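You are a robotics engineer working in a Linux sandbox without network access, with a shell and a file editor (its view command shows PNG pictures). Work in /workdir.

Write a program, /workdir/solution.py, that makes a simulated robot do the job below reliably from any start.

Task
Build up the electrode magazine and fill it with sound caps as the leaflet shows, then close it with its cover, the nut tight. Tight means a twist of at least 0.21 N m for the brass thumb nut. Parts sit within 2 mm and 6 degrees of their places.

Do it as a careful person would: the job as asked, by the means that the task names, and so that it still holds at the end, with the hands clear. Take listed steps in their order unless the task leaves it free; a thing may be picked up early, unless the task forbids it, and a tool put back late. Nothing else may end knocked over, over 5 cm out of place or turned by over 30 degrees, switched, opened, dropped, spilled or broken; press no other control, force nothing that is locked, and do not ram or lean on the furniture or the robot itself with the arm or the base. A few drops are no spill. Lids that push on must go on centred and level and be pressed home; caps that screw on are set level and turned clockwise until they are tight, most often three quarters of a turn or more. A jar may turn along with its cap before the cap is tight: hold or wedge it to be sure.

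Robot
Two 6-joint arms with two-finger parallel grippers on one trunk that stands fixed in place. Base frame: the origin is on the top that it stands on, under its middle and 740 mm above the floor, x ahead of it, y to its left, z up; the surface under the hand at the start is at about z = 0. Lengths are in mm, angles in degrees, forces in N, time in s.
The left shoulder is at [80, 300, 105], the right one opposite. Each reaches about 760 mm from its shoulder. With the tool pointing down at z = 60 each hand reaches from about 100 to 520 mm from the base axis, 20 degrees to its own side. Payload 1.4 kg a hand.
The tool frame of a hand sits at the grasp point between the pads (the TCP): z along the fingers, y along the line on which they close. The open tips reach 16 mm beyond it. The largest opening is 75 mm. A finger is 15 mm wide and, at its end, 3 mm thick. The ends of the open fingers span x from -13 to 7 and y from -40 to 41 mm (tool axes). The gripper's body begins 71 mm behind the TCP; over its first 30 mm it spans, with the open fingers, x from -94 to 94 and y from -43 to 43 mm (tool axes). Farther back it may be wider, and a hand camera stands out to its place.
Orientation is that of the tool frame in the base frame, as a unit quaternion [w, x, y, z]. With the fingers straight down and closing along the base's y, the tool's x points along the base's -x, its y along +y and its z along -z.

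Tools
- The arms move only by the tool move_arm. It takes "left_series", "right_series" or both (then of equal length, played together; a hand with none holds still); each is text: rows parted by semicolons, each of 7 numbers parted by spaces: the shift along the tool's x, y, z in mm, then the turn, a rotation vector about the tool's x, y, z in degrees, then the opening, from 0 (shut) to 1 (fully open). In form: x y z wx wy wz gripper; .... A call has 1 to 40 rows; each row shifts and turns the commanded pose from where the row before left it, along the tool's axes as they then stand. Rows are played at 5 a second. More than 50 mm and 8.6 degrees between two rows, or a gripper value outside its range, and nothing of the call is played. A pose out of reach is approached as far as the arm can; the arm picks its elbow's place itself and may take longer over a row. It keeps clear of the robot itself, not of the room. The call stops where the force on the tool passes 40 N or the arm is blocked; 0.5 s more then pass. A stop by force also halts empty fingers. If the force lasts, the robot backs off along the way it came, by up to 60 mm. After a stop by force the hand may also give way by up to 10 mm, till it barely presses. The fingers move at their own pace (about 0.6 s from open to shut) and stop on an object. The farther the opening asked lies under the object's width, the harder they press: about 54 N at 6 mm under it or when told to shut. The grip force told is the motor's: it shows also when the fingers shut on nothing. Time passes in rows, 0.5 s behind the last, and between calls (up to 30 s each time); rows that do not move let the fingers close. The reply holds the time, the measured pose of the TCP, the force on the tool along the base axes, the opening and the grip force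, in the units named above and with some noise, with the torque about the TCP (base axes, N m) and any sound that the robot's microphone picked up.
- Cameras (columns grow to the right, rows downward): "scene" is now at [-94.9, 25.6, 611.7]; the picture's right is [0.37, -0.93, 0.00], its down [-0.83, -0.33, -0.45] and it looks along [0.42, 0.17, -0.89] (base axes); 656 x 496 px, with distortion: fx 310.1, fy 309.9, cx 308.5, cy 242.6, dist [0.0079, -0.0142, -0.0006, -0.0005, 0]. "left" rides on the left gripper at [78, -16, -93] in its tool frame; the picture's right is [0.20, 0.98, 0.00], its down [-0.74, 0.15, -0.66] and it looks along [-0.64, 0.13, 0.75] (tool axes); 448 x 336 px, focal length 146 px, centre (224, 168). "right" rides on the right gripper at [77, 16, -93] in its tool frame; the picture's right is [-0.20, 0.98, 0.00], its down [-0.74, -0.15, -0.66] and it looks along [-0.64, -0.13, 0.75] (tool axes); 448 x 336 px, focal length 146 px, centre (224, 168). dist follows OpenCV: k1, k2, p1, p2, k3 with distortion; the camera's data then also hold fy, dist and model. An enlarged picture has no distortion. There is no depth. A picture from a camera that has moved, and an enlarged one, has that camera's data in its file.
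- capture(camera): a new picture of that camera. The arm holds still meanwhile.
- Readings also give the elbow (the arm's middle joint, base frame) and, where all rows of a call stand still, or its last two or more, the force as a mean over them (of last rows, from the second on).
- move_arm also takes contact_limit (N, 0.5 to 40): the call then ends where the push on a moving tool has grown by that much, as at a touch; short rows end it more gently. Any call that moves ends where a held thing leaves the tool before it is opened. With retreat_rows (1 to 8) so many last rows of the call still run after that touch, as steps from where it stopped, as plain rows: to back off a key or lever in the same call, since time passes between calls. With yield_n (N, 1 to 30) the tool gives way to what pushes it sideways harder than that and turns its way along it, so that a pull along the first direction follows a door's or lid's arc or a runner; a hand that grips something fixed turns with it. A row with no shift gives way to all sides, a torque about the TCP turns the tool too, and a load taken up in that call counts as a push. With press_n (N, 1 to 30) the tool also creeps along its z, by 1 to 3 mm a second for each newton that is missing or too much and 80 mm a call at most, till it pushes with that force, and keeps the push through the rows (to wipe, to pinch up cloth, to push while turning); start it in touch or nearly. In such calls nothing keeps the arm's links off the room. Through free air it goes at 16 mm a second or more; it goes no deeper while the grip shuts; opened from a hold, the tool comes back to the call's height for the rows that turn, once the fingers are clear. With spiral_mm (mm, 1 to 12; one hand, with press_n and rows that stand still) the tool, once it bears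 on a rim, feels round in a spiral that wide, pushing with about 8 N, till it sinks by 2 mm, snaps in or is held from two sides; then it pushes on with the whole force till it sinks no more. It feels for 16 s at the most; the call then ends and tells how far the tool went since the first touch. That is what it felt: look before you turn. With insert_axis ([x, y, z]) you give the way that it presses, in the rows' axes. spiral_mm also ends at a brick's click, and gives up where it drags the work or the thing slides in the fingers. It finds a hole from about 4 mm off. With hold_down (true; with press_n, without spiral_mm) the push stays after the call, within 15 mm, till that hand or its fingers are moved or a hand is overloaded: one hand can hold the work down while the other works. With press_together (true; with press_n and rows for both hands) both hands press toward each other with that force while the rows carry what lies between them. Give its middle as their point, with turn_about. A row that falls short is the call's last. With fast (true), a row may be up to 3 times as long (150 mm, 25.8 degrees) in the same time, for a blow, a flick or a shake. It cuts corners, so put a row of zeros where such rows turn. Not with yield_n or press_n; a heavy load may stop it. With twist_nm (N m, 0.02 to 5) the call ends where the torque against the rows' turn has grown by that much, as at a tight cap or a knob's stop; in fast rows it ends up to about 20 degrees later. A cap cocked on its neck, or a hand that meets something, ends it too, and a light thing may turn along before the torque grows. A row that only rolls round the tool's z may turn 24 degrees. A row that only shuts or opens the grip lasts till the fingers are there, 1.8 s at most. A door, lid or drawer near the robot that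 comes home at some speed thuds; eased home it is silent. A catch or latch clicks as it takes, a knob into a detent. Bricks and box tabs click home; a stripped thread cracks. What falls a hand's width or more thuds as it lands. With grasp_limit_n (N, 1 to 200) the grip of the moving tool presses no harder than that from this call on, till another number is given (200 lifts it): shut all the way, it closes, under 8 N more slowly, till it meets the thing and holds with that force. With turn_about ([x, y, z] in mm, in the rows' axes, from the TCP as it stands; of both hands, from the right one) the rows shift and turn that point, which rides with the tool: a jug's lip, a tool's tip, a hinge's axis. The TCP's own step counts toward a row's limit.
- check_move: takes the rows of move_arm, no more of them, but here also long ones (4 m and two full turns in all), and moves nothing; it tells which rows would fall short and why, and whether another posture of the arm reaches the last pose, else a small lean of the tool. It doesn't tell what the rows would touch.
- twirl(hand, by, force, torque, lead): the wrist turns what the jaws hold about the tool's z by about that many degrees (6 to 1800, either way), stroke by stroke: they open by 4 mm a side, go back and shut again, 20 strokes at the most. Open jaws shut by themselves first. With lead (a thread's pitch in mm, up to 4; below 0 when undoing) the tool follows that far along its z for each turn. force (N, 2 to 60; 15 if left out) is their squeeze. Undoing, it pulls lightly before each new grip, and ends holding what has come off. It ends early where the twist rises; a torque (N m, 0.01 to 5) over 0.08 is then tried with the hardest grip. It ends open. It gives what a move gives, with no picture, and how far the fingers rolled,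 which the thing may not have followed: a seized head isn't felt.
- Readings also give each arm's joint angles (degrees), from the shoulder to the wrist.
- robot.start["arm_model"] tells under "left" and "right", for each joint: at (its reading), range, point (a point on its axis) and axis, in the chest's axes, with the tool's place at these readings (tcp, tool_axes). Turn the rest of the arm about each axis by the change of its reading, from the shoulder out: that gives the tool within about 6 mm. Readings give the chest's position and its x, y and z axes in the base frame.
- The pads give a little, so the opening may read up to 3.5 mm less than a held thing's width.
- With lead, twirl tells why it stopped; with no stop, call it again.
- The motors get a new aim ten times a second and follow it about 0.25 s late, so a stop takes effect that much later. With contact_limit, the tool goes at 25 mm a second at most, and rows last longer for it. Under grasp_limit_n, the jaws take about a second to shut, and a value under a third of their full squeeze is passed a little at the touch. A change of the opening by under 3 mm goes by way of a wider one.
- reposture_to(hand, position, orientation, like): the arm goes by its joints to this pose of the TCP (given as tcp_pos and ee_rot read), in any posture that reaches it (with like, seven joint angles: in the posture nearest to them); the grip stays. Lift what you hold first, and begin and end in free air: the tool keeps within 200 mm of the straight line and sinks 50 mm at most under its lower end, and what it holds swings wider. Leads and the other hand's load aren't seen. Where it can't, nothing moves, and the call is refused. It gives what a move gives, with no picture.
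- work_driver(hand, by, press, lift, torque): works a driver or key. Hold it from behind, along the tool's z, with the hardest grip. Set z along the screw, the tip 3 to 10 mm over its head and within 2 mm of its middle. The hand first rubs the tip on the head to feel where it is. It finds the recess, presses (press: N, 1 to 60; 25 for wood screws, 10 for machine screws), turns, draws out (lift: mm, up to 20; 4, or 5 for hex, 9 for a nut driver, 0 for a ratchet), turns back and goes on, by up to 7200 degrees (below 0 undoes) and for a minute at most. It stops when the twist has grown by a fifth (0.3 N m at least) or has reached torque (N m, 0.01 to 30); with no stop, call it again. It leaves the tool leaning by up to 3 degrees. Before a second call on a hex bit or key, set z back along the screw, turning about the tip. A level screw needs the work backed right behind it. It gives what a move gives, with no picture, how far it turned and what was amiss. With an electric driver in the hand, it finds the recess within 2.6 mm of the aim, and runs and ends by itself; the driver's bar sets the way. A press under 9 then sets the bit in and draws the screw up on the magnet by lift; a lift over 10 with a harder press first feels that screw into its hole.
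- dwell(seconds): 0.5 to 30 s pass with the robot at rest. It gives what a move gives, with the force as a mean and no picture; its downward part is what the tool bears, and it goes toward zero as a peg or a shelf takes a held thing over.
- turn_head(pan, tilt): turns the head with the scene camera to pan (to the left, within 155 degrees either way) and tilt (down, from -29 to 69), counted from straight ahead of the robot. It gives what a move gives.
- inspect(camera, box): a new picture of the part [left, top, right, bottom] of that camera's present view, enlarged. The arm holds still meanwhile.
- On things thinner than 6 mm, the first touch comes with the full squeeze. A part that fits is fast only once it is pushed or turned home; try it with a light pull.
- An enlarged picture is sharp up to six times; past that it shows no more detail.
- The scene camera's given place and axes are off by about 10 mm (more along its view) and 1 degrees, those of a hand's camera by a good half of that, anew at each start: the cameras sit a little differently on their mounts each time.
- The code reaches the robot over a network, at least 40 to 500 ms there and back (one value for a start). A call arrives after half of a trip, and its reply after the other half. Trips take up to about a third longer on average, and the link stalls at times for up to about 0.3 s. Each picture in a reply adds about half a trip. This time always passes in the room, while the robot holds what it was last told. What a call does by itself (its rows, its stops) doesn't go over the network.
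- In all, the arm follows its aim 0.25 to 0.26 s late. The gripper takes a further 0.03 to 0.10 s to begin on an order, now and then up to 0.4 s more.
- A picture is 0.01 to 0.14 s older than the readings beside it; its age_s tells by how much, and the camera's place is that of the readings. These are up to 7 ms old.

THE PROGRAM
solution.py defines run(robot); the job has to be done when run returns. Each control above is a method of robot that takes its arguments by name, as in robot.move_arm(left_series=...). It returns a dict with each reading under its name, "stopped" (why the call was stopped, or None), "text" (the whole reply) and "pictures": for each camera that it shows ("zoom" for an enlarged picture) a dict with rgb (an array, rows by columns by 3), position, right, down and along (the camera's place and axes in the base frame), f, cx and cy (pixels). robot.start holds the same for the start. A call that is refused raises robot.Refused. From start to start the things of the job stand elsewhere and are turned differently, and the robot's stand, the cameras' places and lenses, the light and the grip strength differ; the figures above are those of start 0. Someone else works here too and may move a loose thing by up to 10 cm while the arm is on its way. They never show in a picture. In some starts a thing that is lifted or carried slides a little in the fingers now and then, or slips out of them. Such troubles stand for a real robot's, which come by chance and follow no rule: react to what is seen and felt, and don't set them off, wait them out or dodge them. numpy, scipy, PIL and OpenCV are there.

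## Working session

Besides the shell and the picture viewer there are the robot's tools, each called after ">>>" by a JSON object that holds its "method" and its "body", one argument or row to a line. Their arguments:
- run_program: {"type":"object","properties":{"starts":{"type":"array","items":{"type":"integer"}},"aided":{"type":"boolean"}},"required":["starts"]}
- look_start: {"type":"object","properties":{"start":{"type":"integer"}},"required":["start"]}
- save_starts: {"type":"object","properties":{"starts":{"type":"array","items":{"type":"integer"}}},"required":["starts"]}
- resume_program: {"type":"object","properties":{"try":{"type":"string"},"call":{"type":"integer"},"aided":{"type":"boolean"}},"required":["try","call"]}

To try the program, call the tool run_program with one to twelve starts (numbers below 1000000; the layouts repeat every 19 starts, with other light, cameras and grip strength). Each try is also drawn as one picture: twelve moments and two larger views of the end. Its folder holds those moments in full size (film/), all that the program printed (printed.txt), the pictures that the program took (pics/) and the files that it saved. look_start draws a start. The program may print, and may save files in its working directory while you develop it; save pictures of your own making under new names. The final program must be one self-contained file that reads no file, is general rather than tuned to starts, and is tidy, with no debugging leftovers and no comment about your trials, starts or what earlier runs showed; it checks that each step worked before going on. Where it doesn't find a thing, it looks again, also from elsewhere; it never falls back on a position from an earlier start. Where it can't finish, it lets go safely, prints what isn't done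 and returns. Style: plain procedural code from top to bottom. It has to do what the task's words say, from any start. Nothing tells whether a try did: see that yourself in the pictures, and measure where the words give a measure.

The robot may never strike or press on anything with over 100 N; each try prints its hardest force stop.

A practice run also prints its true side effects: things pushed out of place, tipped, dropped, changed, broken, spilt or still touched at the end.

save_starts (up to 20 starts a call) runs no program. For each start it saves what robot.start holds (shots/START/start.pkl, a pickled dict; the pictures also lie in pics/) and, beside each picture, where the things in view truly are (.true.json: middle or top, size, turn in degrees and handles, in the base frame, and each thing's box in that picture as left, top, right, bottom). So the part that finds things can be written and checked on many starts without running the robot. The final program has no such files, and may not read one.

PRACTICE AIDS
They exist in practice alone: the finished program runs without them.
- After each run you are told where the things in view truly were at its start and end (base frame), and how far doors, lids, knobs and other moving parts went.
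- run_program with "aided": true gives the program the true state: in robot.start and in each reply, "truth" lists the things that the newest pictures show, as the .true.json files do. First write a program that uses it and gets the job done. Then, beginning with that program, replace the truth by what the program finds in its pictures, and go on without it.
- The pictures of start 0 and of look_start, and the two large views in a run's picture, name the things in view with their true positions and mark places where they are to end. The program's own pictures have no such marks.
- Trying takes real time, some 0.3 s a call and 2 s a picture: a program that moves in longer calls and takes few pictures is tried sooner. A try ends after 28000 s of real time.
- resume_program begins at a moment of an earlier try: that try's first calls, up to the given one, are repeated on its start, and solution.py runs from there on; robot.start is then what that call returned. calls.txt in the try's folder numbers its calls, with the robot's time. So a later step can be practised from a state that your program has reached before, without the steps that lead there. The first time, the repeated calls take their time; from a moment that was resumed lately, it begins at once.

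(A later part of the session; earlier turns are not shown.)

```bash
cd /workdir; cat src/p5_motion.py src/p6_room.py
```

```text
# ---------------------------------------------------------------------------------------------
# Moving the soft arms. Friction makes each joint stop short of its command, so the commands
# lead the wanted angles by an amount that is learnt for each joint and direction.
# ---------------------------------------------------------------------------------------------

FULL_OPENING = 75.0
JOINT_LEVERS = np.array([400, 400, 350, 240, 170, 90])
JOINT_STIFFNESS = np.array([80, 80, 80, 10, 10, 10])
MASS = {"copper": 0.03, "silver": 0.03, "red": 0.01, "nut": 0.08, "cover": 0.07, "carrier": 0.19}


def note_joints(arm, q):
    arm.play = np.clip(arm.play + (q - arm.q) / BACKLASH, -1, 1)
    arm.q = q


def note(job, reply):
    """Keep the readings of a reply."""
    for hand, arm in job.arms.items():
        note_joints(arm, read_joints(reply, hand))
        arm.opening, arm.posture = reply[hand + "_opening"], reply[hand + "_joint angles"]
        arm.twist = -forward(hand, arm.q)[:3, 2] @ reply[hand + "_torque"]
    return reply


def friction_lead(hand, arm, q, way):
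    """How far the commands must lead the joints that move this way; 0 rests a joint."""
    torque = gravity_torques(hand, q)[1]
    band = np.array([0.33, 0.5 + 0.085 * abs(torque), 1.0, 1.3, 1.15, 0.7])
    usual = DEG * (way * band + [0, -0.025 * torque, -0.2, -0.05, 0, 0])
    if arm.part is not None:
        usual -= gravity_torques(hand, q, [(5, FLANGE_TO_TCP + [0, 0, 15], MASS[arm.part.kind])]) / JOINT_STIFFNESS
    return usual + ((1 + way) * arm.extra_lead[0] + (1 - way) * arm.extra_lead[1]) / 2


def resync(job, hand):
    """Put the robot's commanded pose back on the arm: stops move it, and it drifts over many rows."""
    arm = job.arms[hand]
    arm.command = np.clip(arm.q, *JOINT_RANGE)
    pose = forward(hand, arm.command)
    x, y, z, w = Rotation.from_matrix(pose[:3, :3]).as_quat().tolist()
    try:
        note(job, job.robot.reposture_to(hand=hand, position=pose[:3, 3].tolist(), orientation=[w, x, y, z],
                                         like=list(arm.posture)))
        arm.lost = False
    except job.robot.Refused:
        arm.command, arm.lost = arm.q, True


def rows_along(hand, commands, grip, stride):
    """Rows of move_arm that lead through these joint commands, at most stride mm each."""
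    dense = np.vstack([np.linspace(a, b, 12, endpoint=False) for a, b in zip(commands, commands[1:])] + [commands[-1]])
    poses = forward(hand, dense)
    steps = step_between(poses[:-1], poses[1:])
    sizes = np.maximum(length(steps[:, :3]) / stride, length(steps[:, 3:]) / (min(8, 0.8 * stride) * DEG))
    travel = np.append(0, np.cumsum(sizes + 1e-9))
    marks = np.linspace(0, travel[-1], int(np.ceil(travel[-1])) + 1)
    poses = forward(hand, np.column_stack([np.interp(marks, travel, joint) for joint in dense.T]))
    return [" ".join(f"{value:.4f}" for value in (*step / POSE_UNITS, grip))
            for step in step_between(poses[:-1], poses[1:])]


def follow(job, hand, path, opening=None, stride=45.0, rest=1, learn=False, **limits):
    """Move through a list of joint readings. Returns False if the robot stopped the move."""
    arm = job.arms[hand]
    if arm.lost:
        resync(job, hand)
    if opening is not None:
        arm.grip = float(np.clip(opening / FULL_OPENING, 0, 1))
    commands, reached, way, travel = [arm.command], arm.q, np.zeros(6), 0.0
    for q in path:
        distances = np.abs(q - reached) * JOINT_LEVERS
        q = np.where(distances > 0.35, q, reached)
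        way = np.where(q == reached, way, np.sign(q - reached))
        lead = friction_lead(hand, arm, q, way)
        commands += [np.clip(reached + lead, *JOINT_RANGE), np.clip(q + lead, *JOINT_RANGE)]
        reached, travel = q, travel + distances.max()
    rows = rows_along(hand, commands[:2], arm.grip, 45.0) + rows_along(hand, commands[1:], arm.grip, stride) if path else []
    rows += [f"0 0 0 0 0 0 {arm.grip:.4f}"] * rest
    for first in range(0, len(rows), 40):
        reply = note(job, job.robot.move_arm(**{hand + "_series": ";".join(rows[first:first + 40])}, **limits))
        if reply["stopped"] or "out of reach" in reply["text"]:
            arm.lost = True
            return False
    forget(job, (hand, "wobble"), 0.95 * np.exp(-travel / 200))
    arm.command = commands[-1]
    arm.lost |= np.abs(arm.command - arm.q).max() > 8 * DEG
    if len(path) > 1:
        arm.play = np.where(way == 0, arm.play, way)
    if learn:
        short = np.clip(reached - arm.q, -0.6 * DEG, 0.6 * DEG)
        arm.extra_lead = np.clip(arm.extra_lead + 0.4 * short * [way > 0, way < 0], -0.9 * DEG, 0.9 * DEG)
    return True


def is_allowed(job, hand, path, opening=None):
    """Whether the robot would go through these joint readings without meeting itself."""
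    arm = job.arms[hand]
    if arm.lost:
        resync(job, hand)
    q = np.vstack([np.linspace(a, b, 40 // len(path), endpoint=False) for a, b in zip([arm.command] + path, path)] + [path[-1]])
    steps = step_between(forward(hand, q[:-1]), forward(hand, q[1:])) / POSE_UNITS
    grip = arm.grip if opening is None else opening / FULL_OPENING
    rows = [" ".join(f"{value:.3f}" for value in (*step, grip)) for step in steps]
    return "fall short" not in job.robot.check_move(**{hand + "_series": ";".join(rows)})["text"]


def small_turns(job, hand, point, target):
    """Turns of the shoulder and two wrist joints that bring a point of the tool to a target."""
    arm = job.arms[hand]
    torques, q, play = gravity_torques(hand, arm.q), arm.q.copy(), arm.play.copy()
    play[1] = 1
    for _ in range(3):
        trials = q + 1e-4 * np.vstack([np.zeros(6), np.eye(6)[[1, 3, 4]]])
        spots = place(true_tool(hand, job.errors, trials, torques, play), [point])[:, 0]
        slopes = (spots[1:] - spots[0]).T / 1e-4
        q[[1, 3, 4]] += np.linalg.solve(slopes.T @ slopes + 15 ** 2 * np.eye(3), slopes.T @ (target - spots[0]))
    return q - arm.q, length(slopes[:2].T)


def aim(job, hand, point, target, tolerance, tries=4):
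    """Turn the wrist until lowering the shoulder alone would carry a point of the tool to a target.

    The wrist stops far more evenly than the heavy joints do, if it always comes from the same side.
    Returns the miss that there was before.
    """
    arm, before = job.arms[hand], None
    for _ in range(tries):
        turns, levers = small_turns(job, hand, point, target)
        misses = np.abs(turns[[3, 4]]) * levers[1:]
        before = before or length(misses)
        if not tolerance < length(misses) < 7:
            break
        moving = np.zeros(6)
        moving[[3, 4]] = misses > 0.6 * tolerance
        goal = arm.q + moving * (turns + BACKLASH * (1 - arm.play))
        back = goal - 0.9 * DEG * moving
        if np.any(back < arm.q - 0.3 * DEG):
            follow(job, hand, [np.where(back < arm.q - 0.3 * DEG, np.minimum(back, arm.q - 0.8 * DEG), arm.q)], rest=0)
        if not follow(job, hand, [np.where(moving > 0, goal, arm.q)], rest=3, learn=True):
            break
    return before


def lower(job, hand, point, height, tolerance=1.0):
    """Bring a point of the tool down to a height by the shoulder alone; returns how far above it stays."""
    arm, extra = job.arms[hand], 0.0
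    for attempt in range(4):
        spot = place(tool_pose(job, hand), [point])[0]
        if spot[2] < height + tolerance or attempt == 3:
            return spot[2] - height
        turn_by = (spot[2] - height + extra) / (length((spot - SHOULDER[hand])[:2]) - LINKS[1, 0])
        follow(job, hand, [arm.q + (turn_by + BACKLASH[1] * (1 - arm.play[1])) * np.eye(6)[1]], stride=5.0)
        extra += 1.0


def new_arm(start, hand):
    q = read_joints(start, hand)
    bias = start["pictures"][hand]["position"] - (forward(hand, q) @ MOUNT[hand])[:3, 3]
    return SimpleNamespace(q=q, command=q, lost=True, play=np.zeros(6), extra_lead=np.zeros((2, 6)), grip=1.0,
                           opening=start[hand + "_opening"], posture=start[hand + "_joint angles"], twist=0.0,
                           camera_bias=bias, known=False, parked=False, part=None, seen=None, looks=0, taken_at=None)


def new_job(robot):
    pictures = robot.start["pictures"]
    lenses = {camera: SimpleNamespace(focal=picture["f"], centre=np.array([picture["cx"], picture["cy"]]),
                                      size=np.array(picture["rgb"].shape[1::-1], float))
              for camera, picture in pictures.items()}
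    sigmas = np.concatenate(list(ERRORS.values()))
    return SimpleNamespace(robot=robot, lenses=lenses, arms={hand: new_arm(robot.start, hand) for hand in SIDE},
                           errors=np.zeros(len(sigmas)), doubt=np.diag(sigmas ** 2), fixed={},
                           pan=None, wides={}, ground=np.zeros(MAP_POINTS.shape[:2]), loose=[], seated=[],
                           failed_grasps=[], empty_spots=[], tight=False)


# ---------------------------------------------------------------------------------------------
# The room: a map of heights, and balls that stand for the arm
# ---------------------------------------------------------------------------------------------

MAP_STEP, MAP_CORNER = 2.0, np.array([-240.0, -800.0])
MAP_POINTS = np.dstack([*(np.mgrid[:580, :800] * MAP_STEP + MAP_CORNER[:, None, None]), np.zeros((580, 800))])
TALL, TRAY_FLOOR, TRAY_RIM = 280.0, 4.0, 9.0
STEPS = {"copper": [(8, 22)], "silver": [(8, 22)], "red": [(9.5, 22)], "burnt": [(9, 22)], "nut": [(16, 18)],
         "cover": [(74, 3), (16, 16)], "carrier": [(71.5, 8), (18, 25)]}
FINGER_BALLS = np.array([(x, 2 * (z < -25) + radius, z, radius)
                         for z, radius, count in ((14.5, 1.5, 3), (10, 2, 4), (4, 2.6, 5), (-3, 3.2, 5), (-11, 4, 5),
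                                                  (-21, 6, 5), (-34, 9, 4), (-50, 12, 4))
                         for x in np.linspace(-19 + 0.95 * z + 1.4 * radius, 7 - radius, count)])
BODY_BALLS = [(x, y, -86, 25) for x in (-72, -44, -16) for y in (-36, 0, 36)] + [(-44, 0, -135, 42), (20, 0, -120, 18),
                                                                                  (50, 0, -112, 14)]
FOLDED = DEG * np.array([0, -14, 102, 82, 0, 0])
PARKED = DEG * np.array([138, 24, 68, 76, 0, 0])


def cells(points):
    index = np.round((points[..., :2] - MAP_CORNER) / MAP_STEP).astype(int)
    return tuple(np.moveaxis(np.clip(index, 0, np.array(MAP_POINTS.shape[:2]) - 1), -1, 0))


def patch(points, radius=0.0):
    """Mask of the map's cells within a radius of the hull of some points."""
    mask = np.zeros(MAP_POINTS.shape[:2], np.uint8)
    around = np.asarray(points, float)[:, None, :2] + circle(radius + 0.01, 0, 24)[:, :2]
    corners = (around.reshape(-1, 2) - MAP_CORNER)[:, ::-1] / MAP_STEP
    cv2.fillConvexPoly(mask, cv2.convexHull(np.round(8 * corners).astype(np.int32)), 1, shift=3)
    return mask > 0


def distance_to(mask):
    return MAP_STEP * np.minimum(cv2.distanceTransform((~mask).astype(np.uint8), cv2.DIST_L2, 5), 1e4)


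def is_lying(pose):
    return lean(pose) > 40 * DEG


def middle(thing):
    return place(thing.pose, [STEPS[thing.kind][-1][1] / 2 * UP])[0]


def solids(job, without=None):
    """Everything known but the arms' links and the top's far side, as points, radius and height."""
    housing = job.fixed["housing"]
    shapes = [(place(housing, PLATE_CORNERS), 1, 13), ([housing[:3, 3]], 77, DISH_RIM),
              ([housing[:3, 3]], 6, SPINDLE_TOP), ([(0, 0)], 62, 22), ([(0, 0), (-45, 0)], 44, 700)]
    for shoulder in SHOULDER.values():
        shapes += [(shoulder + [(x, y, 0) for x in (-36, 36) for y in (-100, 100)], 4, 9), ([shoulder], 52, 150)]
    for thing in job.loose + job.seated:
        if thing is not without and is_lying(thing.pose):
            shapes.append((place(thing.pose, [5 * UP, 16 * UP]), 9.5, 22))
        elif thing is not without:
            shapes += [([thing.pose[:3, 3]], radius, round(thing.pose[2, 3] + top)) for radius, top in STEPS[thing.kind]]
    return shapes


def map_room(job, without=None):
    """For each of a few heights, the distance on the map to anything that is as high."""
    heights = job.ground.copy()
    for points, radius, height in solids(job, without):
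        mask = patch(points, radius)
        heights[mask] = np.maximum(heights[mask], height)
    job.room = {level: distance_to(heights >= level) for level in np.unique(heights) if level > 0}


def hand_balls(hand, opening):
    """Centres and radii of balls that cover the hand, in the tool's frame."""
    fingers = [np.column_stack([finger_points(FINGER_BALLS[:, :3], opening, side), FINGER_BALLS[:, 3]])
               for side in (-1, 1)]
    return np.vstack([*fingers, BODY_BALLS, [*MOUNT[hand][:3, 3] + [3, 0, -3], 16]])


def link_balls(hand, q):
    """Centres of balls of about 48 mm radius that cover the upper arm, the forearm and the wrist."""
    joints = np.stack([frame[..., :3, 3] for frame in link_frames(hand, q)[1:5]], -2)
    shares = np.linspace(0, 3, 16)[:, None] - np.arange(4)
    return np.maximum(1 - np.abs(shares), 0) @ joints


def clearance(job, centres, radii, steep=0.0):
    """The least gap between each set of balls and the things in the room. Gaps above them count 1 + steep times."""
    where, gaps = cells(centres), []
    for level, distances in job.room.items():
        above = np.maximum(centres[..., 2] - level, 0)
        gaps.append(np.hypot(distances[where], above + steep * np.maximum(above - radii, 0)))
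    return (np.min(gaps, 0) - radii).min(-1)


def own_gap(hand, q, centres, radii):
    """The least gap between each set of balls and the room that the robot keeps round this arm's upper part."""
    upper = place(np.linalg.inv(link_frames(hand, q)[1]), centres)
    from_upper = np.hypot(length(upper[..., :2]), np.maximum(np.abs(upper[..., 2] - 132) - 132, 0)) - 46
    from_base = np.hypot(length((centres - SHOULDER[hand])[..., :2]), np.maximum(centres[..., 2] - 55, 0)) - 66
    return (np.minimum(from_upper, from_base) - radii).min(-1)


def ground_gap(job, centres, radii):
    return (centres[..., 2] - radii - job.floor[cells(centres)]).min(-1)
```

```bash
cd /workdir; cat src/p7_survey.py
```

```text
# ---------------------------------------------------------------------------------------------
# Surveying the work top with the head camera
# ---------------------------------------------------------------------------------------------

TILE = 290.0
TILE_ROWS = [(pan, np.array([(x, y, 0.0) for y in rows for x in (70, 360, 650)]))
             for pan, rows in ((35, (580, 290, 0)), (-35, (-290, -580)))]
HUES = {"red": (3.2, 1.15), "copper": (1.72, 1.75), "nut": (1.26, 1.95), "silver": (1.03, 1.0)}


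def face(job, point):
    """Turn the head to the side of a point; returns a whole picture that it took from there."""
    pan = TILE_ROWS[int(point[1] < -TILE / 2)][0]
    if pan != job.pan:
        job.robot.turn_head(pan=pan, tilt=55)
        forget(job, "head")
    if pan not in job.wides:
        box = [0, 0, *job.lenses["scene"].size.astype(int).tolist()]
        job.wides[pan] = make_view(job.robot.inspect(camera="scene", box=box)["pictures"]["zoom"], "scene")
    job.pan, job.head = pan, job.wides[pan].told
    return job.wides[pan]


def close_up(job, camera, points):
    if camera != "scene":
        return look(job, camera, points)
    face(job, np.mean(points, 0))
    return snap(job, camera, points)


def from_above(job, view, points):
    return sample(view.image, pixels(view, place(np.linalg.inv(camera_pose(view, job.errors)), points)))


def at_height(eye, points, height):
    """Where the rays from eye through points pass a height."""
    return eye + (points - eye) * (height - eye[2]) / (points[..., 2:] - eye[2])


def colour_at(view, pose, points):
    return np.median(sample(view.image, pixels(view, place(pose, points))), 0)


def on_the_top(pose, across, about):
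    """Covariance of a thing that stands flat: so many mm across the top, so many degrees about z."""
    return spread_about(pose, shift(*pose[:3, 3]), [across, across, 0.2, 0.05, 0.05, about])


def guess_housing(job, view):
    """Pose, up to quarter turns, of the dark square plate with its bright dish."""
    bright = from_above(job, view, MAP_POINTS + 8 * UP).max(2)
    dark = np.clip(2.2 - 3 * bright / np.median(bright[170:420, 250:550]), 0, 1) * (bright > 0)
    around = np.dstack([*np.mgrid[-60:61, -60:61] * MAP_STEP, np.zeros((121, 121))])
    guesses = []
    for yaw in DEG * np.arange(0, 90, 7.5):
        square = np.abs(place(turn(2, -yaw), around)).max(2)
        corners, dish, border = (part / part.sum() for part in (
            (square < 88) & (length(around) > 92), length(around) < 55, np.abs(square - 107) < 8))
        scores = cv2.filter2D(dark, -1, corners - dish - border)
        guesses.append((scores.max(), yaw, MAP_POINTS.reshape(-1, 3)[scores.argmax()]))
    _, yaw, centre = max(guesses, key=lambda guess: guess[0])
    return shift(*centre) @ turn(2, yaw)


def find_housing(job, wide):
    """Find the housing, or check the head camera against it once it is known."""
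    def labelled(fit):
        red, green, blue = colour_at(view, fit.pose, segment((82, -50, 8), (82, 50, 8), 30)[:, :3])
        return min(red, green) > 1.4 * blue + 10

    guess = job.fixed["housing"] if job.fixed else guess_housing(job, wide)
    view = snap(job, "scene", place(guess, PLATE_CORNERS * 1.25))
    if job.fixed:
        return find(job, view, "housing", None, 0.4, labelled)
    for quarter in range(4):
        job.fixed["housing"] = guess @ turn(2, quarter * np.pi / 2)
        forget(job, "housing", spread=np.diag((POSE_UNITS * [25, 25, 0.01, 0.01, 0.01, 4]) ** 2))
        if find(job, view, "housing", None, 0.5, labelled, tries=12000):
            return
    job.fixed.clear()


def robot_shadow(job, eye):
    """Mask of the map's cells that the robot hides from eye."""
    mask = patch([(0, 0), (-400, 260), (-400, -260)], 30) | patch([(0, 0)], 62)
    for hand, arm in job.arms.items():
        mask |= patch(SHOULDER[hand] + [(x, y, 0) for x in (-36, 36) for y in (-100, 100)], 8)
        hand_centres = place(tool_pose(job, hand), hand_balls(hand, arm.opening)[[0, 34, 35, 69, 70, 72, 79, -1], :3])
        for centre in np.vstack([link_balls(hand, arm.q), hand_centres]):
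            ball = centre + 50 * np.vstack([circle(1, 0, 8)[:, :3], UP, -UP])
            mask |= patch(at_height(eye, np.minimum(ball, [np.inf, np.inf, eye[2] - 90]), 0))
    return mask


def largest_part(mask):
    labels, _ = ndimage.label(mask)
    return mask & (labels == np.argmax(np.append(0, np.bincount(labels.ravel())[1:])))


def opened(mask, radius):
    return distance_to(distance_to(~mask) > radius) <= radius


def map_ground(job, top, known, hidden):
    """From the top's picture: the tray, and all that is not plain top, which is taken to be tall."""
    job.top_colour = np.median(top[170:420, 200:600].reshape(-1, 3), 0)
    ratio = cv2.GaussianBlur(top / job.top_colour, (0, 0), 0.8)
    bright = ratio.mean(2) + 1e-6
    tint = ratio / bright[..., None] - 1
    plain = (length(tint) < 0.09) & (np.abs(bright - 0.9) < 0.4) & (np.hypot(*np.gradient(bright)) < 0.028 * bright)
    blue = largest_part(opened((tint[..., 2] - tint[..., 0] > 0.45) & patch([(350, 0)], 620) & ~known, 8))
    job.floor, tray = np.zeros(plain.shape), np.zeros(plain.shape, bool)
    if blue.sum() > 2500:
        tray = patch(cv2.boxPoints(cv2.minAreaRect(MAP_POINTS[blue][:, :2].astype(np.float32))))
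        job.floor[tray] = TRAY_FLOOR
    job.plain = largest_part(opened(plain, 7))
    free = job.plain | (distance_to(tray | known | hidden) < 8)
    tall = opened(~free, 26) | (~ndimage.binary_fill_holes(free) & opened(~free, 10)) | (hidden & (job.ground == TALL))
    job.ground = np.where(tall, TALL, TRAY_RIM * (tray & (distance_to(~tray) < 7)))


def round_places(top, count):
    """Centres of the best circles of the carrier's and the cover's size in the top's picture."""
    view = make_view(dict(rgb=top, position=UP, right=[1, 0, 0], down=[0, 1, 0], along=UP, f=1, cx=0, cy=0), None)
    x, y = np.mgrid[-42:43, -42:43] * MAP_STEP + 1e-6
    ring = np.exp(-(np.hypot(x, y) - 73.5) ** 2 / 8) / (x ** 2 + y ** 2)
    scores = sum(cv2.filter2D(view.field[..., k], -1, ring * part) for k, part in enumerate((y ** 2 - x ** 2, 2 * x * y)))
    peaks = (scores == ndimage.maximum_filter(scores, 31)) & (scores > 0.35 * (ring * (x ** 2 + y ** 2)).sum())
    return MAP_POINTS[peaks][np.argsort(-scores[peaks])[:count]]


def ring_colours(view, pose):
    return np.array([colour_at(view, pose, circle(11.2, centre, 12)[:, :3]) for centre in RING_CENTRES])


def find_carrier(job, view, centre, doubt):
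    """The carrier lying flat near a place, turned so that its x axis points at the red ring."""
    def coloured(fit):
        colours = ring_colours(view, fit.pose)
        redness = np.log((colours[:, 0] + 5) / (colours[:, 2] + 5))
        fit.red = np.argmax(redness)
        blue = np.roll(redness, -fit.red) < np.median(redness) - 0.3
        return np.sum(blue != (np.array(RING_KINDS) == "silver")) <= 1

    poses = [shift(*centre) @ turn(2, yaw) for yaw in RING_ANGLES[1] * np.arange(3) / 3]
    fit = find(job, view, "carrier", [(pose, on_the_top(pose, doubt, 4)) for pose in poses], 0.4, coloured)
    return fit and fit.found @ turn(2, RING_ANGLES[fit.red])


def new_thing(job, view, kind, pose, support):
    """A loose part. It is less sure where a hand has already looked for it in vain."""
    misses = sum(length((spot - pose[:3, 3])[:2]) < 14 for spot, missed in job.empty_spots if missed == kind)
    return SimpleNamespace(kind=kind, pose=pose, support=support - 0.15 * misses, misses=misses, ring=None, relays=0,
                           eye=camera_pose(view, job.errors)[:3, 3])


def find_discs(job, top, camera):
    """The carrier and the cover, as far as they lie on the top."""
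    things = []
    for centre in round_places(top, 5):
        if length(centre - job.fixed["housing"][:3, 3]) < 120:
            continue
        colour = np.median(top[patch([centre], 45)], 0) / np.median(top[patch([centre], 110) & ~patch([centre], 80)], 0)
        kind = "carrier" if colour.mean() < 0.6 else "cover"
        if kind in [thing.kind for thing in things + job.seated]:
            continue
        view = close_up(job, camera, circle(95, centre, 12)[:, :3])
        if kind == "carrier":
            pose = find_carrier(job, view, centre, 7)
        else:
            fit = find(job, view, kind, [(shift(*centre), on_the_top(shift(*centre), 5, 0.01))], 0.5)
            pose = fit and fit.found
        if pose is not None:
            things.append(new_thing(job, view, kind, pose, 1.0))
    return things


def resting_poses(job, kind, eye, point, doubt=3.0):
    """The ways in which a small part seen at a point may rest, with covariances: upright first."""
    floor = job.floor[cells(point)]
    upright = shift(*at_height(eye, point, floor + 11) - 11 * UP)
    guesses = [(upright, on_the_top(upright, doubt, 0.01))]
    for yaw in DEG * np.arange(0, 360 * (kind in RING_KINDS), 30):
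        centre = shift(*at_height(eye, point, floor + 8.5)) @ turn(2, yaw)
        pose = centre @ turn(1, np.pi / 2) @ shift(z=-11)
        guesses.append((pose, spread_about(pose, centre, [doubt, doubt, 1, 0.01, 7, 10])))
    return guesses


def kind_by_colour(job, view, pose):
    """What the colour tells of a small part that has this pose before the camera."""
    inside = np.vstack([circle(4.5, height * UP, 8)[:, :3] for height in (5, 8, 11, 14, 17)])
    colours = sample(view.image, pixels(view, place(pose, inside))) + 4
    colour = np.median(colours[np.argsort(colours[:, 2] / colours[:, 0])[:16]], 0)
    kind = min(HUES, key=lambda kind: length(np.log(colour[:2] / colour[1:] / HUES[kind])))
    dark = np.median(colours[:, 1]) < (0.5 if view.camera == "scene" else 0.3) * job.top_colour[1]
    return "burnt" if dark and colour[0] < 1.35 * colour[1] else kind


def find_resting(job, view, kind, eye, point, least, doubt=3.0):
    """Fit a small part that was seen from eye at a point. It is upright unless lying fits far better."""
    guesses = resting_poses(job, kind, eye, point, doubt)
    guesses = [guesses[0] + (0.1,)] + [guess + (0.0,) for guess in guesses[1:]]
    return find(job, view, kind, guesses, least, lambda fit: kind_by_colour(job, view, fit.pose) == kind,
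                tries=int(100 * doubt))


def likely_spots(job, view, centre):
    """Rows of a score and a point near centre where the edges look like a small part's outline."""
    camera = camera_pose(view, job.errors)
    to_camera = np.linalg.inv(camera)
    box = pixels(view, place(to_camera, circle(125, centre + 11 * UP, 16)[:, :3]))
    low, high = np.maximum(box.min(0), 0).astype(int), np.maximum(box.max(0), 0).astype(int)
    field = view.field[low[1]:high[1], low[0]:high[0]]
    if field.size < 2000:
        return np.zeros((0, 4))
    field, scores = cv2.GaussianBlur(field, (0, 0), 0.7), []
    for kind, count in (("copper", 7), ("silver", 1), ("nut", 1)):
        for pose, _ in resting_poses(job, kind, camera[:3, 3], centre + 11 * UP)[:count]:
            rows = outline_of(kind, place(np.linalg.inv(pose), [camera[:3, 3]])[0])
            spots, normals = projected(view, rows, to_camera @ pose)
            spots = np.round(spots - pixels(view, place(to_camera, [centre + 11 * UP]))).astype(int)
            half = np.abs(spots).max()
            kernel = np.zeros((2 * half + 1, 2 * half + 1, 2), np.float32)
            np.add.at(kernel, tuple(half + spots.T[::-1]), doubled(normals) / len(rows))
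            scores.append(sum(cv2.filter2D(field[..., k], -1, kernel[..., k], borderType=0) for k in (0, 1)))
    scores = np.max(scores, 0)
    down, across = np.nonzero((scores == ndimage.maximum_filter(scores, 15)) & (scores > 0.25))
    rays = np.column_stack([(np.column_stack([across, down]) + low - view.centre) / view.focal, np.ones(len(down))])
    points = at_height(camera[:3, 3], place(camera, rays), 11)
    return np.column_stack([scores[down, across], points])[np.abs(points - centre)[:, :2].max(1) < TILE / 4 + 4]


def wanted(job, kind):
    """How many parts of a kind are still to be put in."""
    return (*RING_KINDS, "carrier", "cover", "nut").count(kind) - [thing.kind for thing in job.seated].count(kind)


def find_small_parts(job, tiles):
    def taken(point):
        return any(length((point - middle(thing))[:2]) < STEPS[thing.kind][0][0] + 5 for thing in things)

    spots = [(*spot, view) for centre, view in tiles for corner in circle(TILE / 8 ** 0.5, centre, 4)[:, :3]
             if job.searchable[patch([corner], TILE / 3)].any() for spot in likely_spots(job, view, corner)]
    things, closer_looks = [], 0
    for score, *point, view in sorted(spots, key=lambda spot: -spot[0]):
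        point, camera = np.array(point), camera_pose(view, job.errors)
        kind = kind_by_colour(job, view, np.linalg.inv(camera) @ shift(*point - 11 * UP))
        missing = sum(thing.kind == kind and thing.support > 0.5 for thing in things) < wanted(job, kind)
        if not job.searchable[cells(point)] or taken(point) or (score < 0.4 and not missing):
            continue
        forget(job, "view")
        fit = find_resting(job, view, kind, camera[:3, 3], point, 0.2)
        if fit and fit.support < 0.55 and missing and closer_looks < 25:
            closer_looks += 1
            fit = find_resting(job, close_up(job, view.camera, [point]), kind, camera[:3, 3], point, 0.2)
        thing = fit and new_thing(job, view, kind, fit.found, fit.support)
        if thing and not taken(middle(thing)):
            things.append(thing)
    things.sort(key=lambda thing: -thing.support)
    return [thing for index, thing in enumerate(things) if thing.support + 0.15 * thing.misses > 0.45
            or sum(other.kind == thing.kind for other in things[:index]) < wanted(job, thing.kind)]


def top_picture(job, tiles):
    """The work top as if seen from straight above, pieced together from views of its tiles."""
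    top = np.zeros(MAP_POINTS.shape, np.float32)
    nearest = np.argmin([length(MAP_POINTS - centre) for centre, _ in tiles], 0)
    for index, (_, view) in enumerate(tiles):
        top[nearest == index] = from_above(job, view, MAP_POINTS[nearest == index])
    return top


def survey(job):
    """Map the work top and find the loose parts. Returns False if the housing is not found."""
    first, job.wides, tiles = not job.fixed, {}, []
    for _, row in TILE_ROWS:
        find_housing(job, face(job, row[0]))
        tiles += [(centre, snap(job, "scene", circle(TILE * 0.83, centre, 4)[:, :3], 0)) for centre in row]
    if not job.fixed:
        return False
    if first:
        anchor(job, "housing")
    forget(job, "head")
    top = top_picture(job, tiles)
    job.loose = find_discs(job, top, "scene")
    known = patch(place(job.fixed["housing"], PLATE_CORNERS), 2)
    for thing in job.loose:
        known |= patch([thing.pose[:3, 3]], 76)
    shadows = [robot_shadow(job, wide.told[:3, 3]) for wide in job.wides.values()]
    hidden = np.where(MAP_POINTS[..., 1] > -TILE / 2, *shadows)
    map_ground(job, top, known, hidden)
    reachable = (distance_to(job.plain | (job.floor > 0)) < 28) & ~known
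    job.searchable = reachable & (distance_to(~hidden) < 8)
    job.loose += find_small_parts(job, tiles)
    job.searchable = reachable | hidden
    for thing in job.loose:
        job.ground[patch([middle(thing)], 30) & (job.ground == TALL) & (thing.support > 0.6)] = 0
    return True
```

```bash
cd /workdir; cat src/p8_plan.py
```

```text
# ---------------------------------------------------------------------------------------------
# Planning. A hold is the pose of a part in the tool's frame.
# ---------------------------------------------------------------------------------------------

WIDTH = {"copper": 16, "silver": 16, "red": 19, "nut": 32, "cover": 32, "carrier": 36}
GRIP_HEIGHT = {"copper": 7, "silver": 7, "red": 11.5, "nut": 7.5, "cover": 6, "carrier": 12}
ENTRY = {"copper": 9, "silver": 9, "red": 9, "nut": 11, "cover": 27, "carrier": 52}
PAD = np.array([0.0, 0.0, 11.0])
GRASP_GAP, RELEASE_GAP, HOVER = 13, 8, 45
TILTS = [(tilt, 0) for tilt in (0, -10, -20, -30, 8, 16, 24, 31, 37, 42, 46, 50)]
FAR_TILTS = [(tilt, side * roll) for side in (-1, 1)
             for tilt, roll in ((52, 8), (54, 14), (56, 20), (58, 26), (61, 32), (64, 39), (68, 47))]


def lifted(hand, poses, rise):
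    """Tool poses raised straight up, or, far out, swung up about the shoulder."""
    out = poses[..., :3, 3] - SHOULDER[hand]
    reach = length(out[..., :2])
    pivot = shift(*SHOULDER[hand]) @ turn(2, heading(out)) @ shift(*LINKS[1])
    swung = pivot @ turn(1, -rise / reach) @ np.linalg.inv(pivot) @ poses
    return np.where(np.asarray(reach > 490)[..., None, None], swung, shift(z=rise) @ poses)


def pose_costs(job, hand, poses, opening, rises):
    """How awkward each tool pose and the way up from it are; infinite if they can't be done."""
    balls = hand_balls(hand, opening)
    costs, good = np.full(len(poses), np.inf), np.arange(len(poses))
    room, gap, own = np.full((3, len(poses)), np.inf)
    for rise in rises[::-1]:
        tools = lifted(hand, poses[good], rise)
        q = rough_joints(job, hand, tools)
        room[good] = np.minimum(room[good], joint_room(q) / DEG)
        reached = room[good] > 0.5
        good, q, centres = good[reached], q[reached], place(tools[reached], balls[:, :3])
        above = ground_gap(job, centres, balls[:, 3] + 2 * (balls[:, 3] > 10))
        own[good] = np.minimum(own[good], own_gap(hand, q, centres, balls[:, 3]))
        gap[good] = np.min([gap[good], clearance(job, centres, balls[:, 3] + 3 * (balls[:, 3] > 10), 1.5), 3 * above,
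                            clearance(job, link_balls(hand, q)[:, 5:], 48), own[good] + 25], 0)
        good = good[gap[good] > 0.5]
    costs[good] = 20 / (room[good] + 4) + 16 / (gap[good] + 0.5) + np.maximum(12 - own[good], 0) / 3
    return costs


def squared_hold(hold, kind):
    """A hold as the shut fingers make it: centred between the pads and in line with them."""
    upright = turn(1, np.arctan2(hold[0, 2], hold[2, 2]))
    if kind == "carrier":
        upright = upright @ turn(2, heading((np.linalg.inv(upright) @ hold)[:3, 0]))
    return shift(*place(hold, [12 * UP])[0] * [1, 0, 1]) @ upright @ shift(z=-12)


def grasp_poses(hand, thing):
    """Tool poses in which a part might be gripped, with a cost of each."""
    kind, pose = thing.kind, thing.pose
    if is_lying(pose):
        yaws, tilts = heading(pose[:3, 2]) + np.array([0, np.pi]), [(tilt, 0) for tilt in range(-35, 51, 5)]
        centre = place(pose, [(16 if kind == "red" else 9.5) * UP])[0]
        lowest = centre[2] - 5
    else:
        yaws = heading(pose[:3, 3] - SHOULDER[hand]) + DEG * np.arange(0, 360, 10)
        tilts = TILTS + FAR_TILTS * (kind != "carrier")
        centre, lowest = pose[:3, 3], pose[2, 3] + GRIP_HEIGHT[kind]
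    yaw, tilt, roll = np.array([(yaw, *DEG * np.array(pair)) for yaw in yaws for pair in tilts]).T
    tools = tool_turn(yaw, tilt, roll)
    tips = np.vstack([finger_points(FINGER_HULLS[0][:4], WIDTH[kind] + GRASP_GAP, side) for side in (-1, 1)])
    tools[:, :2, 3] = centre[:2] - tools[:, :2, :3] @ PAD
    tools[:, 2, 3] = lowest - place(tools, tips)[..., 2].min(1) - np.minimum(12 * np.abs(roll), 4 - (kind == "cover") * 3)
    return tools, (tilt / (25 * DEG)) ** 2 * (not is_lying(pose)) + np.abs(roll) / (2 * DEG)


def seat_options(job, hand, kind, hold, seat, slack=0):
    """Poses of a part on its seat that the hand can bring about, with their costs."""
    if abs(np.arctan2(hold[0, 2], -hold[2, 2])) > ((2 if kind == "nut" else 32) + slack) * DEG:
        return seat[None], np.array([np.inf])
    goals = seat @ turn(2, DEG * np.arange(0, 1 if kind == "carrier" else 360, 15))
    tools = goals @ np.linalg.inv(hold)
    costs = pose_costs(job, hand, tools, WIDTH[kind] + RELEASE_GAP, (4, 15, ENTRY[kind] + 18))
    return goals, costs + np.nan_to_num(rough_joints(job, hand, tools)[:, 5]) ** 2


def nearer_hand(job):
    return min(SIDE, key=lambda hand: length(job.fixed["housing"][:3, 3] - SHOULDER[hand]))


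def free_spots(job, thing):
    """Places on the plain top where a part may be set down, with a cost of each."""
    gaps = np.min([distance_to(~job.plain), *job.room.values()], 0) - STEPS[thing.kind][0][0]
    points, gaps = MAP_POINTS[::12, ::12].reshape(-1, 3), gaps[::12, ::12].ravel()
    reach = length((points - SHOULDER[nearer_hand(job)])[:, :2])
    costs = (100 / np.clip(gaps, 1, 70) + np.maximum(np.abs(reach - 310) - 80, 0) / 12
             + length(points - job.fixed["housing"][:3, 3]) / 300)
    usable = (gaps > 12) & (points[:, 0] > 90) & (length(points - thing.pose[:3, 3] * [1, 1, 0]) > 60 * (not is_lying(thing.pose)))
    return points[usable], costs[usable]


def relay_options(job, hand, thing, hold, spots):
    """Poses in which a held part can be set down on its foot, upright or nearly, with their costs."""
    points, spot_costs = spots
    spot_costs = spot_costs + np.maximum(length((points - SHOULDER[hand])[:, :2]) - 560, 0) / 10
    best = np.argsort(spot_costs)[:120:6]
    leans = [0] if thing.kind == "carrier" else [0, -8, 8, -15, 15, -21, 21]
    index, yaw, tip = (grid.ravel() for grid in np.meshgrid(best, DEG * np.arange(0, 360, 20), DEG * np.array(leans)))
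    goals = turn(2, yaw) @ turn(1, tip)
    goals[:, :3, 3] = points[index] + np.outer(STEPS[thing.kind][0][0] * np.abs(np.sin(tip)), UP)
    tilts = np.pi - lean(goals @ np.linalg.inv(hold))
    costs = spot_costs[index] + (tip / (7 * DEG)) ** 2
    possible = tilts < 53 * DEG
    goals, costs = goals[possible], costs[possible]
    return goals, costs + pose_costs(job, hand, goals @ np.linalg.inv(hold), WIDTH[thing.kind] + RELEASE_GAP, (0, HOVER))


def plan_grasp(job, thing, seat):
    """The hand and tool pose with which to take a part: for its seat if possible, else for a relay."""
    map_room(job, thing)
    spots, grasps, plans = free_spots(job, thing), [], []
    for hand in SIDE:
        tools, costs = grasp_poses(hand, thing)
        costs += pose_costs(job, hand, tools, WIDTH[thing.kind] + GRASP_GAP, (0, 15, HOVER))
        for failed, width in job.failed_grasps:
            costs += 40 * np.exp(-(length(step_between(failed, tools) / POSE_UNITS) / width) ** 2)
        grasps += [(costs[index], hand, tools[index]) for index in np.flatnonzero(costs < np.inf)]
    tried = set()
    for cost, hand, tool in sorted(grasps, key=lambda grasp: grasp[0]):
        hold = squared_hold(np.linalg.inv(tool) @ thing.pose, thing.kind)
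        alike = (hand, *np.round(hold[:3, :3], 2).ravel())
        if alike in tried or (plans and cost > min(plan[0] for plan in plans)):
            continue
        tried.add(alike)
        onward = seat_options(job, hand, thing.kind, hold, seat)[1].min()
        if onward == np.inf and len(spots[0]) and (not plans or cost + 14 < min(plan[0] for plan in plans)):
            onward = 12 + relay_options(job, hand, thing, hold, spots)[1].min(initial=np.inf)
        if onward < np.inf:
            plans.append((cost + onward + 1.5 * (hand != nearer_hand(job)), hand, tool))
    return min(plans, key=lambda plan: plan[0])[1:] if plans else None


def held_balls(job, hand):
    arm = job.arms[hand]
    if arm.part is None:
        return np.zeros((0, 4))
    radius = STEPS[arm.part.kind][0][0]
    rim = np.vstack([circle(share * (radius - 6), 6 * UP, 16)[:, :3] for share in (0.5, 1)])
    return np.column_stack([place(hold_of(job, hand), rim), np.full(len(rim), 7)])


def hold_of(job, hand):
    return camera_mount(job, hand) @ job.arms[hand].seen


def path_gap(job, hand, path):
    """The least gap to things along a path of joint readings, counted larger near its ends."""
    arm = job.arms[hand]
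    q = np.vstack([np.linspace(a, b, 30) for a, b in zip([arm.q] + path, path)])
    tools = true_tool(hand, job.errors, q, np.array([0, 9, 5.5, 0.7, 0, 0]), 0)
    balls = np.vstack([hand_balls(hand, max(arm.opening, arm.grip * FULL_OPENING)), held_balls(job, hand)])
    centres = place(tools, balls[:, :3])
    gaps = np.min([clearance(job, centres, balls[:, 3]), ground_gap(job, centres, balls[:, 3]),
                   clearance(job, link_balls(hand, q)[:, 5:], 48), own_gap(hand, q, centres, balls[:, 3]) + 10], 0)
    from_ends = np.minimum(*(length(tools[:, :3, 3] - tools[end, :3, 3]) for end in (0, -1)))
    return (gaps + np.maximum(16 - from_ends / 2, 0)).min()


def raised_joints(hand, q, rise):
    reach = length((forward(hand, q)[:3, 3] - SHOULDER[hand])[:2])
    return q - rise / max(reach, 250) * np.eye(6)[1]


def folded_joints(q):
    return FOLDED + q * [1, 0, 0, 0, 0, 0]


def travel(job, hand, goal, opening=None, onward=()):
    """Go to joint readings by the simplest way that keeps clear of things, if the way onward is open too."""
    q = job.arms[hand].q
    paths = [[goal]] + [[raised_joints(hand, q, rise), raised_joints(hand, goal, rise), goal] for rise in (45, 90)]
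    paths += [[raised_joints(hand, q, 60), folded_joints(q), folded_joints(goal), raised_joints(hand, goal, 60), goal]]
    if job.arms[hand].parked:
        paths = [paths[-1][1:]]
    gaps = np.array([min(path_gap(job, hand, path), 18) - 0.1 * index for index, path in enumerate(paths)])
    for index in np.argsort(-gaps):
        if gaps[index] > min(gaps.max() - 1, 6) and is_allowed(job, hand, paths[index] + list(onward), opening):
            job.arms[hand].parked = False
            return follow(job, hand, paths[index], opening, rest=2)
    return False


def park(job, hand):
    arm = job.arms[hand]
    if not arm.parked:
        goal = PARKED * [SIDE[hand], 1, 1, 1, 1, 1]
        arm.parked = follow(job, hand, [raised_joints(hand, arm.q, 60), folded_joints(arm.q), folded_joints(goal), goal])
    return arm.parked
```

```bash
cd /workdir; cat src/p9_handle.py
```

```text
# ---------------------------------------------------------------------------------------------
# Looking with a hand's camera, picking up, setting down and putting in
# ---------------------------------------------------------------------------------------------

def body_points(kind, pose):
    """Points round a part, each step of it in its own array."""
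    bottoms = [0] + [top for _, top in STEPS[kind]]
    return [place(pose, np.vstack([circle(radius, height * UP, 20)[:, :3] for height in (bottom, top)]))
            for (radius, top), bottom in zip(STEPS[kind], bottoms)]


def look(job, hand, points, margin=8):
    view = snap(job, hand, points, margin)
    hide_gripper(job, view)
    return view


def look_at_magazine(job, hand, tries=3000):
    """Measure where the hand is against the housing, or against the carrier once that is in."""
    arm = job.arms[hand]
    name = "carrier" if "carrier" in job.fixed else "housing"
    extent = circle(72, 8 * UP, 16)[:, :3] if name == "carrier" else np.vstack([PLATE_CORNERS, SPINDLE_TOP * UP])
    view = look(job, hand, place(job.fixed[name], extent), 8 if arm.known else 40)
    to_camera = np.linalg.inv(camera_pose(view, job.errors))
    in_front = [(thing.kind, to_camera @ thing.pose) for thing in job.seated if thing.kind in RING_KINDS]
    for kind, pose in in_front:
        hide(view, place(pose, np.vstack([circle(STEPS[kind][0][0], z * UP, 12)[:, :3] for z in (9, 21)])), 2)
    if arm.part is not None:
        for points in body_points(arm.part.kind, arm.seen)[arm.part.kind == "cover":]:
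            hide(view, points)
    return find(job, view, name, None, 0.4, tries=tries)


def viewpoints(job, hand, centre, distances):
    """Joint readings from which a hand's camera sees a point past the fingers, with a cost of each."""
    yaw, tilt, roll, distance = (grid.ravel() for grid in np.meshgrid(
        heading(centre - SHOULDER[hand]) + DEG * np.arange(-60, 61, 20), DEG * np.arange(-10, 46, 11),
        DEG * np.array([-50, 0, 50]), distances))
    tools = tool_turn(yaw, tilt, roll)
    sight = tools[:, :3, :3] @ [-0.24, 0, 0.97]
    tools[:, :3, 3] = centre - tools[:, :3, :3] @ MOUNT[hand][:3, 3] - distance[:, None] * sight
    map_room(job)
    balls, q = hand_balls(hand, FULL_OPENING), rough_joints(job, hand, tools)
    centres = place(tools, balls[:, :3])
    usable = ((joint_room(q) > 6 * DEG) & (clearance(job, centres, balls[:, 3]) > 45)
              & (own_gap(hand, q, centres, balls[:, 3]) > 30))
    return q[usable], (np.abs(q[:, 4:]).sum(1) + np.abs(distance - distances[1]) / 100)[usable]


def calibrate(job, hand):
    """Learn an arm's errors from its fingers and from views of the magazine out of unlike postures."""
    arm = job.arms[hand]
    q, costs = viewpoints(job, hand, job.fixed["housing"][:3, 3] + 25 * UP, (210, 260, 330))
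    unlike, found, fingers = np.full(len(q), 9.0), 0, False
    for _ in range(min(12, len(q))):
        goal = q[np.argmax(unlike - 0.1 * costs)]
        unlike = np.minimum(unlike, length((q - goal) * [2, 2, 2, 1, 1, 0.6]))
        if travel(job, hand, goal, FULL_OPENING):
            fingers = fingers or find_fingers(job, hand)
            found += look_at_magazine(job, hand, 3000 if arm.known else 15000) is not None
            arm.known = found >= 2
        if found == 6:
            break
    return arm.known


def search_with_hands(job, kind):
    """Look over the work top with the hand cameras until a part of a kind turns up."""
    centres = [centre for _, row in TILE_ROWS for centre in row if job.searchable[patch([centre], TILE / 2)].sum() > 2500]
    for hand in (nearer_hand(job), OTHER[nearer_hand(job)]):
        if not (park(job, OTHER[hand]) and (job.arms[hand].known or calibrate(job, hand))):
            continue
        for centre in [centre for centre in centres if SIDE[hand] * centre[1] >= 0]:
            q, costs = viewpoints(job, hand, centre, (300, 360, 430))
            if not any(travel(job, hand, goal, FULL_OPENING) for goal in q[np.argsort(costs)[:9:4]]):
                continue
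            tiles = [(centre, look(job, hand, circle(TILE * 0.83, centre, 4)[:, :3], 0))]
            things = find_small_parts(job, tiles) if kind in PROFILES else find_discs(job, top_picture(job, tiles), hand)
            for thing in things:
                if thing.kind == kind and thing.support > 0.35 and not thing.misses:
                    job.loose = [other for other in job.loose if length(middle(other) - middle(thing)) > 15] + [thing]
                    return


def look_at_part(job, hand, thing, doubt):
    """Measure a loose part anew. With a large doubt, whether it stands or lies is asked anew too."""
    view = look(job, hand, np.vstack(body_points(thing.kind, thing.pose) + [middle(thing) + 3 * doubt * np.array(
        [[1, 1, 0], [1, -1, 0], [-1, 1, 0], [-1, -1, 0]])]))
    least = 0.25 if thing.kind == "silver" else 0.35
    if thing.kind in RING_KINDS and doubt > 2:
        fit = find_resting(job, view, thing.kind, thing.eye, middle(thing), least, doubt)
    else:
        spread = on_the_top(thing.pose, doubt, 1.5 if thing.kind == "carrier" else 0.01)
        if is_lying(thing.pose):
            centre = shift(*middle(thing)) @ turn(2, heading(thing.pose[:3, 2]))
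            spread = spread_about(thing.pose, centre, [doubt, doubt, 0.7, 0.01, 4, 4])
        fit = find(job, view, thing.kind, [(thing.pose, spread)], least)
    if fit:
        thing.pose = fit.found
    return fit


def look_at_held(job, hand, doubt=1.0):
    """Measure how the held part sits before the hand's camera. Its distance is a mean of all looks since it slid."""
    arm, hold = job.arms[hand], hold_of(job, hand)
    kind = arm.part.kind
    view = look(job, hand, np.vstack(body_points(kind, tool_pose(job, hand) @ hold)), 6)
    spread = spread_about(hold, shift(*PAD), np.array([1.3, 0.5, 1.3, 0.7, 2.5, 0.7]) * doubt)
    fits = search(view, lambda eye: outline_of(kind, eye), [(arm.seen, spread, 0)])
    if not fits or fits[0].support < 0.3:
        return None
    before, arm.seen = arm.seen[:3, 3], fits[0].pose.copy()
    scale = length(before) / length(arm.seen[:3, 3])
    arm.looks = arm.looks + 1 if length(scale * arm.seen[:3, 3] - before) < 0.8 else 1
    arm.seen[:3, 3] *= scale + (1 - scale) / arm.looks
    return fits[0]


def learn_from_touch(job, hand, height):
    """Set the held part's distance from the camera right, knowing that its foot stands at a height."""
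    arm = job.arms[hand]
    camera = tool_pose(job, hand) @ camera_mount(job, hand)
    scale = (height - camera[2, 3]) / ((camera @ arm.seen)[2, 3] - camera[2, 3])
    if abs(scale - 1) < 0.04:
        arm.seen[:3, 3] *= scale
        arm.looks = 12


def is_holding(job, hand):
    arm = job.arms[hand]
    return -4.5 < arm.opening - WIDTH[arm.part.kind] < 5


def move_tool(job, hand, pose, rises, opening=None, stride=15.0):
    """Move through a tool pose raised by each of some heights."""
    path = [exact_joints(job, hand, lifted(hand, pose, rise)) for rise in rises]
    return joint_room(np.array(path)).min() > -2 * DEG and follow(job, hand, path, opening, stride, 2, True)


def pick(job, hand, thing, grasp):
    """Take a part with a planned tool pose. Tells 'held', 'moved' (plan anew) or 'lost'."""
    arm, planned, opening = job.arms[hand], thing.pose, WIDTH[thing.kind] + GRASP_GAP
    resync(job, hand)
    if not travel(job, hand, rough_joints(job, hand, lifted(hand, grasp, HOVER)), opening + 8, [rough_joints(job, hand, grasp)]):
        job.failed_grasps.append((grasp, 20))
        return "moved"
    if not look_at_part(job, hand, thing, 6):
        job.failed_grasps.append((grasp, 25))
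        job.empty_spots.append((planned[:3, 3], thing.kind))
        return "lost"
    if np.abs(planned - thing.pose)[:3, 2].max() > 0.3 or length((planned - thing.pose)[:3, 3]) > 12:
        return "moved"
    for rises in ((30, 16), (8, 0), (0,), (0,), None):
        twist = heading(thing.pose[:3, 2]) - heading(planned[:3, 2]) if is_lying(planned) else 0.0
        tool = shift(*place(thing.pose, [10 * UP])[0]) @ turn(2, twist) @ shift(*-place(planned, [10 * UP])[0]) @ grasp
        miss = np.abs(step_between(tool, tool_pose(job, hand))[:3])
        if rises is None or np.all(miss < [1.5, 2.5, 1.5]) or not move_tool(job, hand, tool, rises, opening):
            break
        look_at_part(job, hand, thing, 2)
    if np.all(miss < 5) and grip(job, hand, thing):
        return "held"
    job.failed_grasps.append((grasp, 15))
    if arm.part is None:
        follow(job, hand, [], opening, rest=2)
        move_tool(job, hand, tool, (12, HOVER))
    return "lost"


def grip(job, hand, thing):
    """Shut the fingers on a part, lift it and see that it came along."""
    arm = job.arms[hand]
    arm.part, arm.taken_at, arm.looks = thing, tool_pose(job, hand), 1
    arm.seen = np.linalg.inv(camera_mount(job, hand)) @ squared_hold(np.linalg.inv(arm.taken_at) @ thing.pose, thing.kind)
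    follow(job, hand, [], 0.0, rest=2)
    if not is_holding(job, hand):
        arm.part = None
        return False
    job.loose = [other for other in job.loose if other is not thing]
    return move_tool(job, hand, arm.taken_at, (12, HOVER)) and is_holding(job, hand) and look_at_held(job, hand, 1.5)


def let_go(job, hand, rise=HOVER):
    arm = job.arms[hand]
    opening = WIDTH[arm.part.kind] + RELEASE_GAP
    follow(job, hand, [], opening, rest=2)
    arm.part = None
    return move_tool(job, hand, tool_pose(job, hand), (12, 25, rise))


def set_down(job, hand):
    """Set the held part on a free place from where it is easier to take, or else back where it was."""
    arm = job.arms[hand]
    thing, hold = arm.part, hold_of(job, hand)
    goals, costs = relay_options(job, hand, thing, hold, free_spots(job, thing))
    for goal in [goals[index] for index in np.argsort(costs)[:12:3] if costs[index] < np.inf] + [None]:
        tool = arm.taken_at if goal is None else goal @ np.linalg.inv(hold)
        if not travel(job, hand, rough_joints(job, hand, lifted(hand, tool, HOVER)), onward=[rough_joints(job, hand, tool)]):
            continue
        if goal is not None:
            look_at_held(job, hand)
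            tool = shift(*(goal - tool @ hold_of(job, hand))[:3, 3]) @ tool
            thing.pose = shift(*goal[:2, 3]) @ turn(2, heading(goal[:3, 0]))
        if move_tool(job, hand, tool, (20, 8, -1.5)):
            thing.relays, thing.eye = thing.relays + 1, thing.pose[:3, 3] + 500 * UP
            job.loose.append(thing)
            return let_go(job, hand)
    return False


def held_offset(job, hand, seat):
    """Where the foot of the held part is, in the frame of a seat."""
    return (np.linalg.inv(seat) @ tool_pose(job, hand) @ hold_of(job, hand))[:3, 3]


def line_up(job, hand, goal_of, tolerance):
    """Bring the held part over the mouth of its seat, so that the shoulder alone can lower it in."""
    arm = job.arms[hand]
    entry = ENTRY[arm.part.kind]

    def tool(rise):
        return goal_of() @ shift(z=rise) @ np.linalg.inv(hold_of(job, hand))

    for _ in range(4):
        if not travel(job, hand, rough_joints(job, hand, tool(entry + 20)), onward=[rough_joints(job, hand, tool(2))]):
            return False
        if not (look_at_magazine(job, hand) and (look_at_held(job, hand) or look_at_held(job, hand, 3))):
            forget(job, (hand, "wobble"))
            continue
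        mouth = exact_joints(job, hand, tool(entry - 2))
        if joint_room(mouth) < -2 * DEG or not follow(job, hand, [raised_joints(hand, mouth, rise) for rise in (16, 8)],
                                                      stride=15, rest=2, learn=True):
            return False
        for _ in range(3):
            seen = look_at_magazine(job, hand)
            miss = aim(job, hand, hold_of(job, hand)[:3, 3], place(goal_of(), [(entry - 2) * UP])[0], tolerance)
            if miss < 1.6 * tolerance:
                break
        planned = hold_of(job, hand)
        if seen and miss < 3 * tolerance and look_at_held(job, hand) and length((hold_of(job, hand) - planned)[:3, 3]) < 0.8:
            return True
    return False


def put_in(job, hand, goal_of):
    """Lower the held part into its seat, still holding it. It is in if it gets down far enough."""
    kind = job.arms[hand].part.kind
    small = kind in RING_KINDS
    for _ in range(5):
        if not line_up(job, hand, goal_of, 0.7 if small else 1.0):
            return False
        lower(job, hand, hold_of(job, hand)[:3, 3], goal_of()[2, 3] + ENTRY[kind] - 8)
        look_at_magazine(job, hand)
        if not small and held_offset(job, hand, goal_of())[2] < ENTRY[kind] - 4:
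            move_tool(job, hand, goal_of() @ np.linalg.inv(hold_of(job, hand)), np.linspace(ENTRY[kind] - 10, 0, 4), stride=9)
            lower(job, hand, hold_of(job, hand)[:3, 3], goal_of()[2, 3])
            look_at_magazine(job, hand)
            look_at_held(job, hand)
        if not is_holding(job, hand):
            return False
        height = held_offset(job, hand, goal_of())[2]
        if height < (4.8 if small else 3.0):
            return True
        if small:
            learn_from_touch(job, hand, goal_of()[2, 3] + 7.8)
        move_tool(job, hand, tool_pose(job, hand), np.linspace(5, ENTRY[kind] + 15 - height, 3))
    return False


def is_in_ring(job, hand, thing):
    """Whether a cap is seen standing in its ring."""
    def upper_outline(eye):
        rows = outline_of(thing.kind, eye)
        return rows[rows[:, 2] > 9]

    view = look(job, hand, np.vstack(body_points(thing.kind, thing.pose)), 10)
    spread = spread_about(thing.pose, thing.pose, [0.6, 0.6, 0.6, 1, 1, 0.01])
    return find(job, view, thing.kind, [(thing.pose, spread)], 0.3, outline=upper_outline, tries=500)
```

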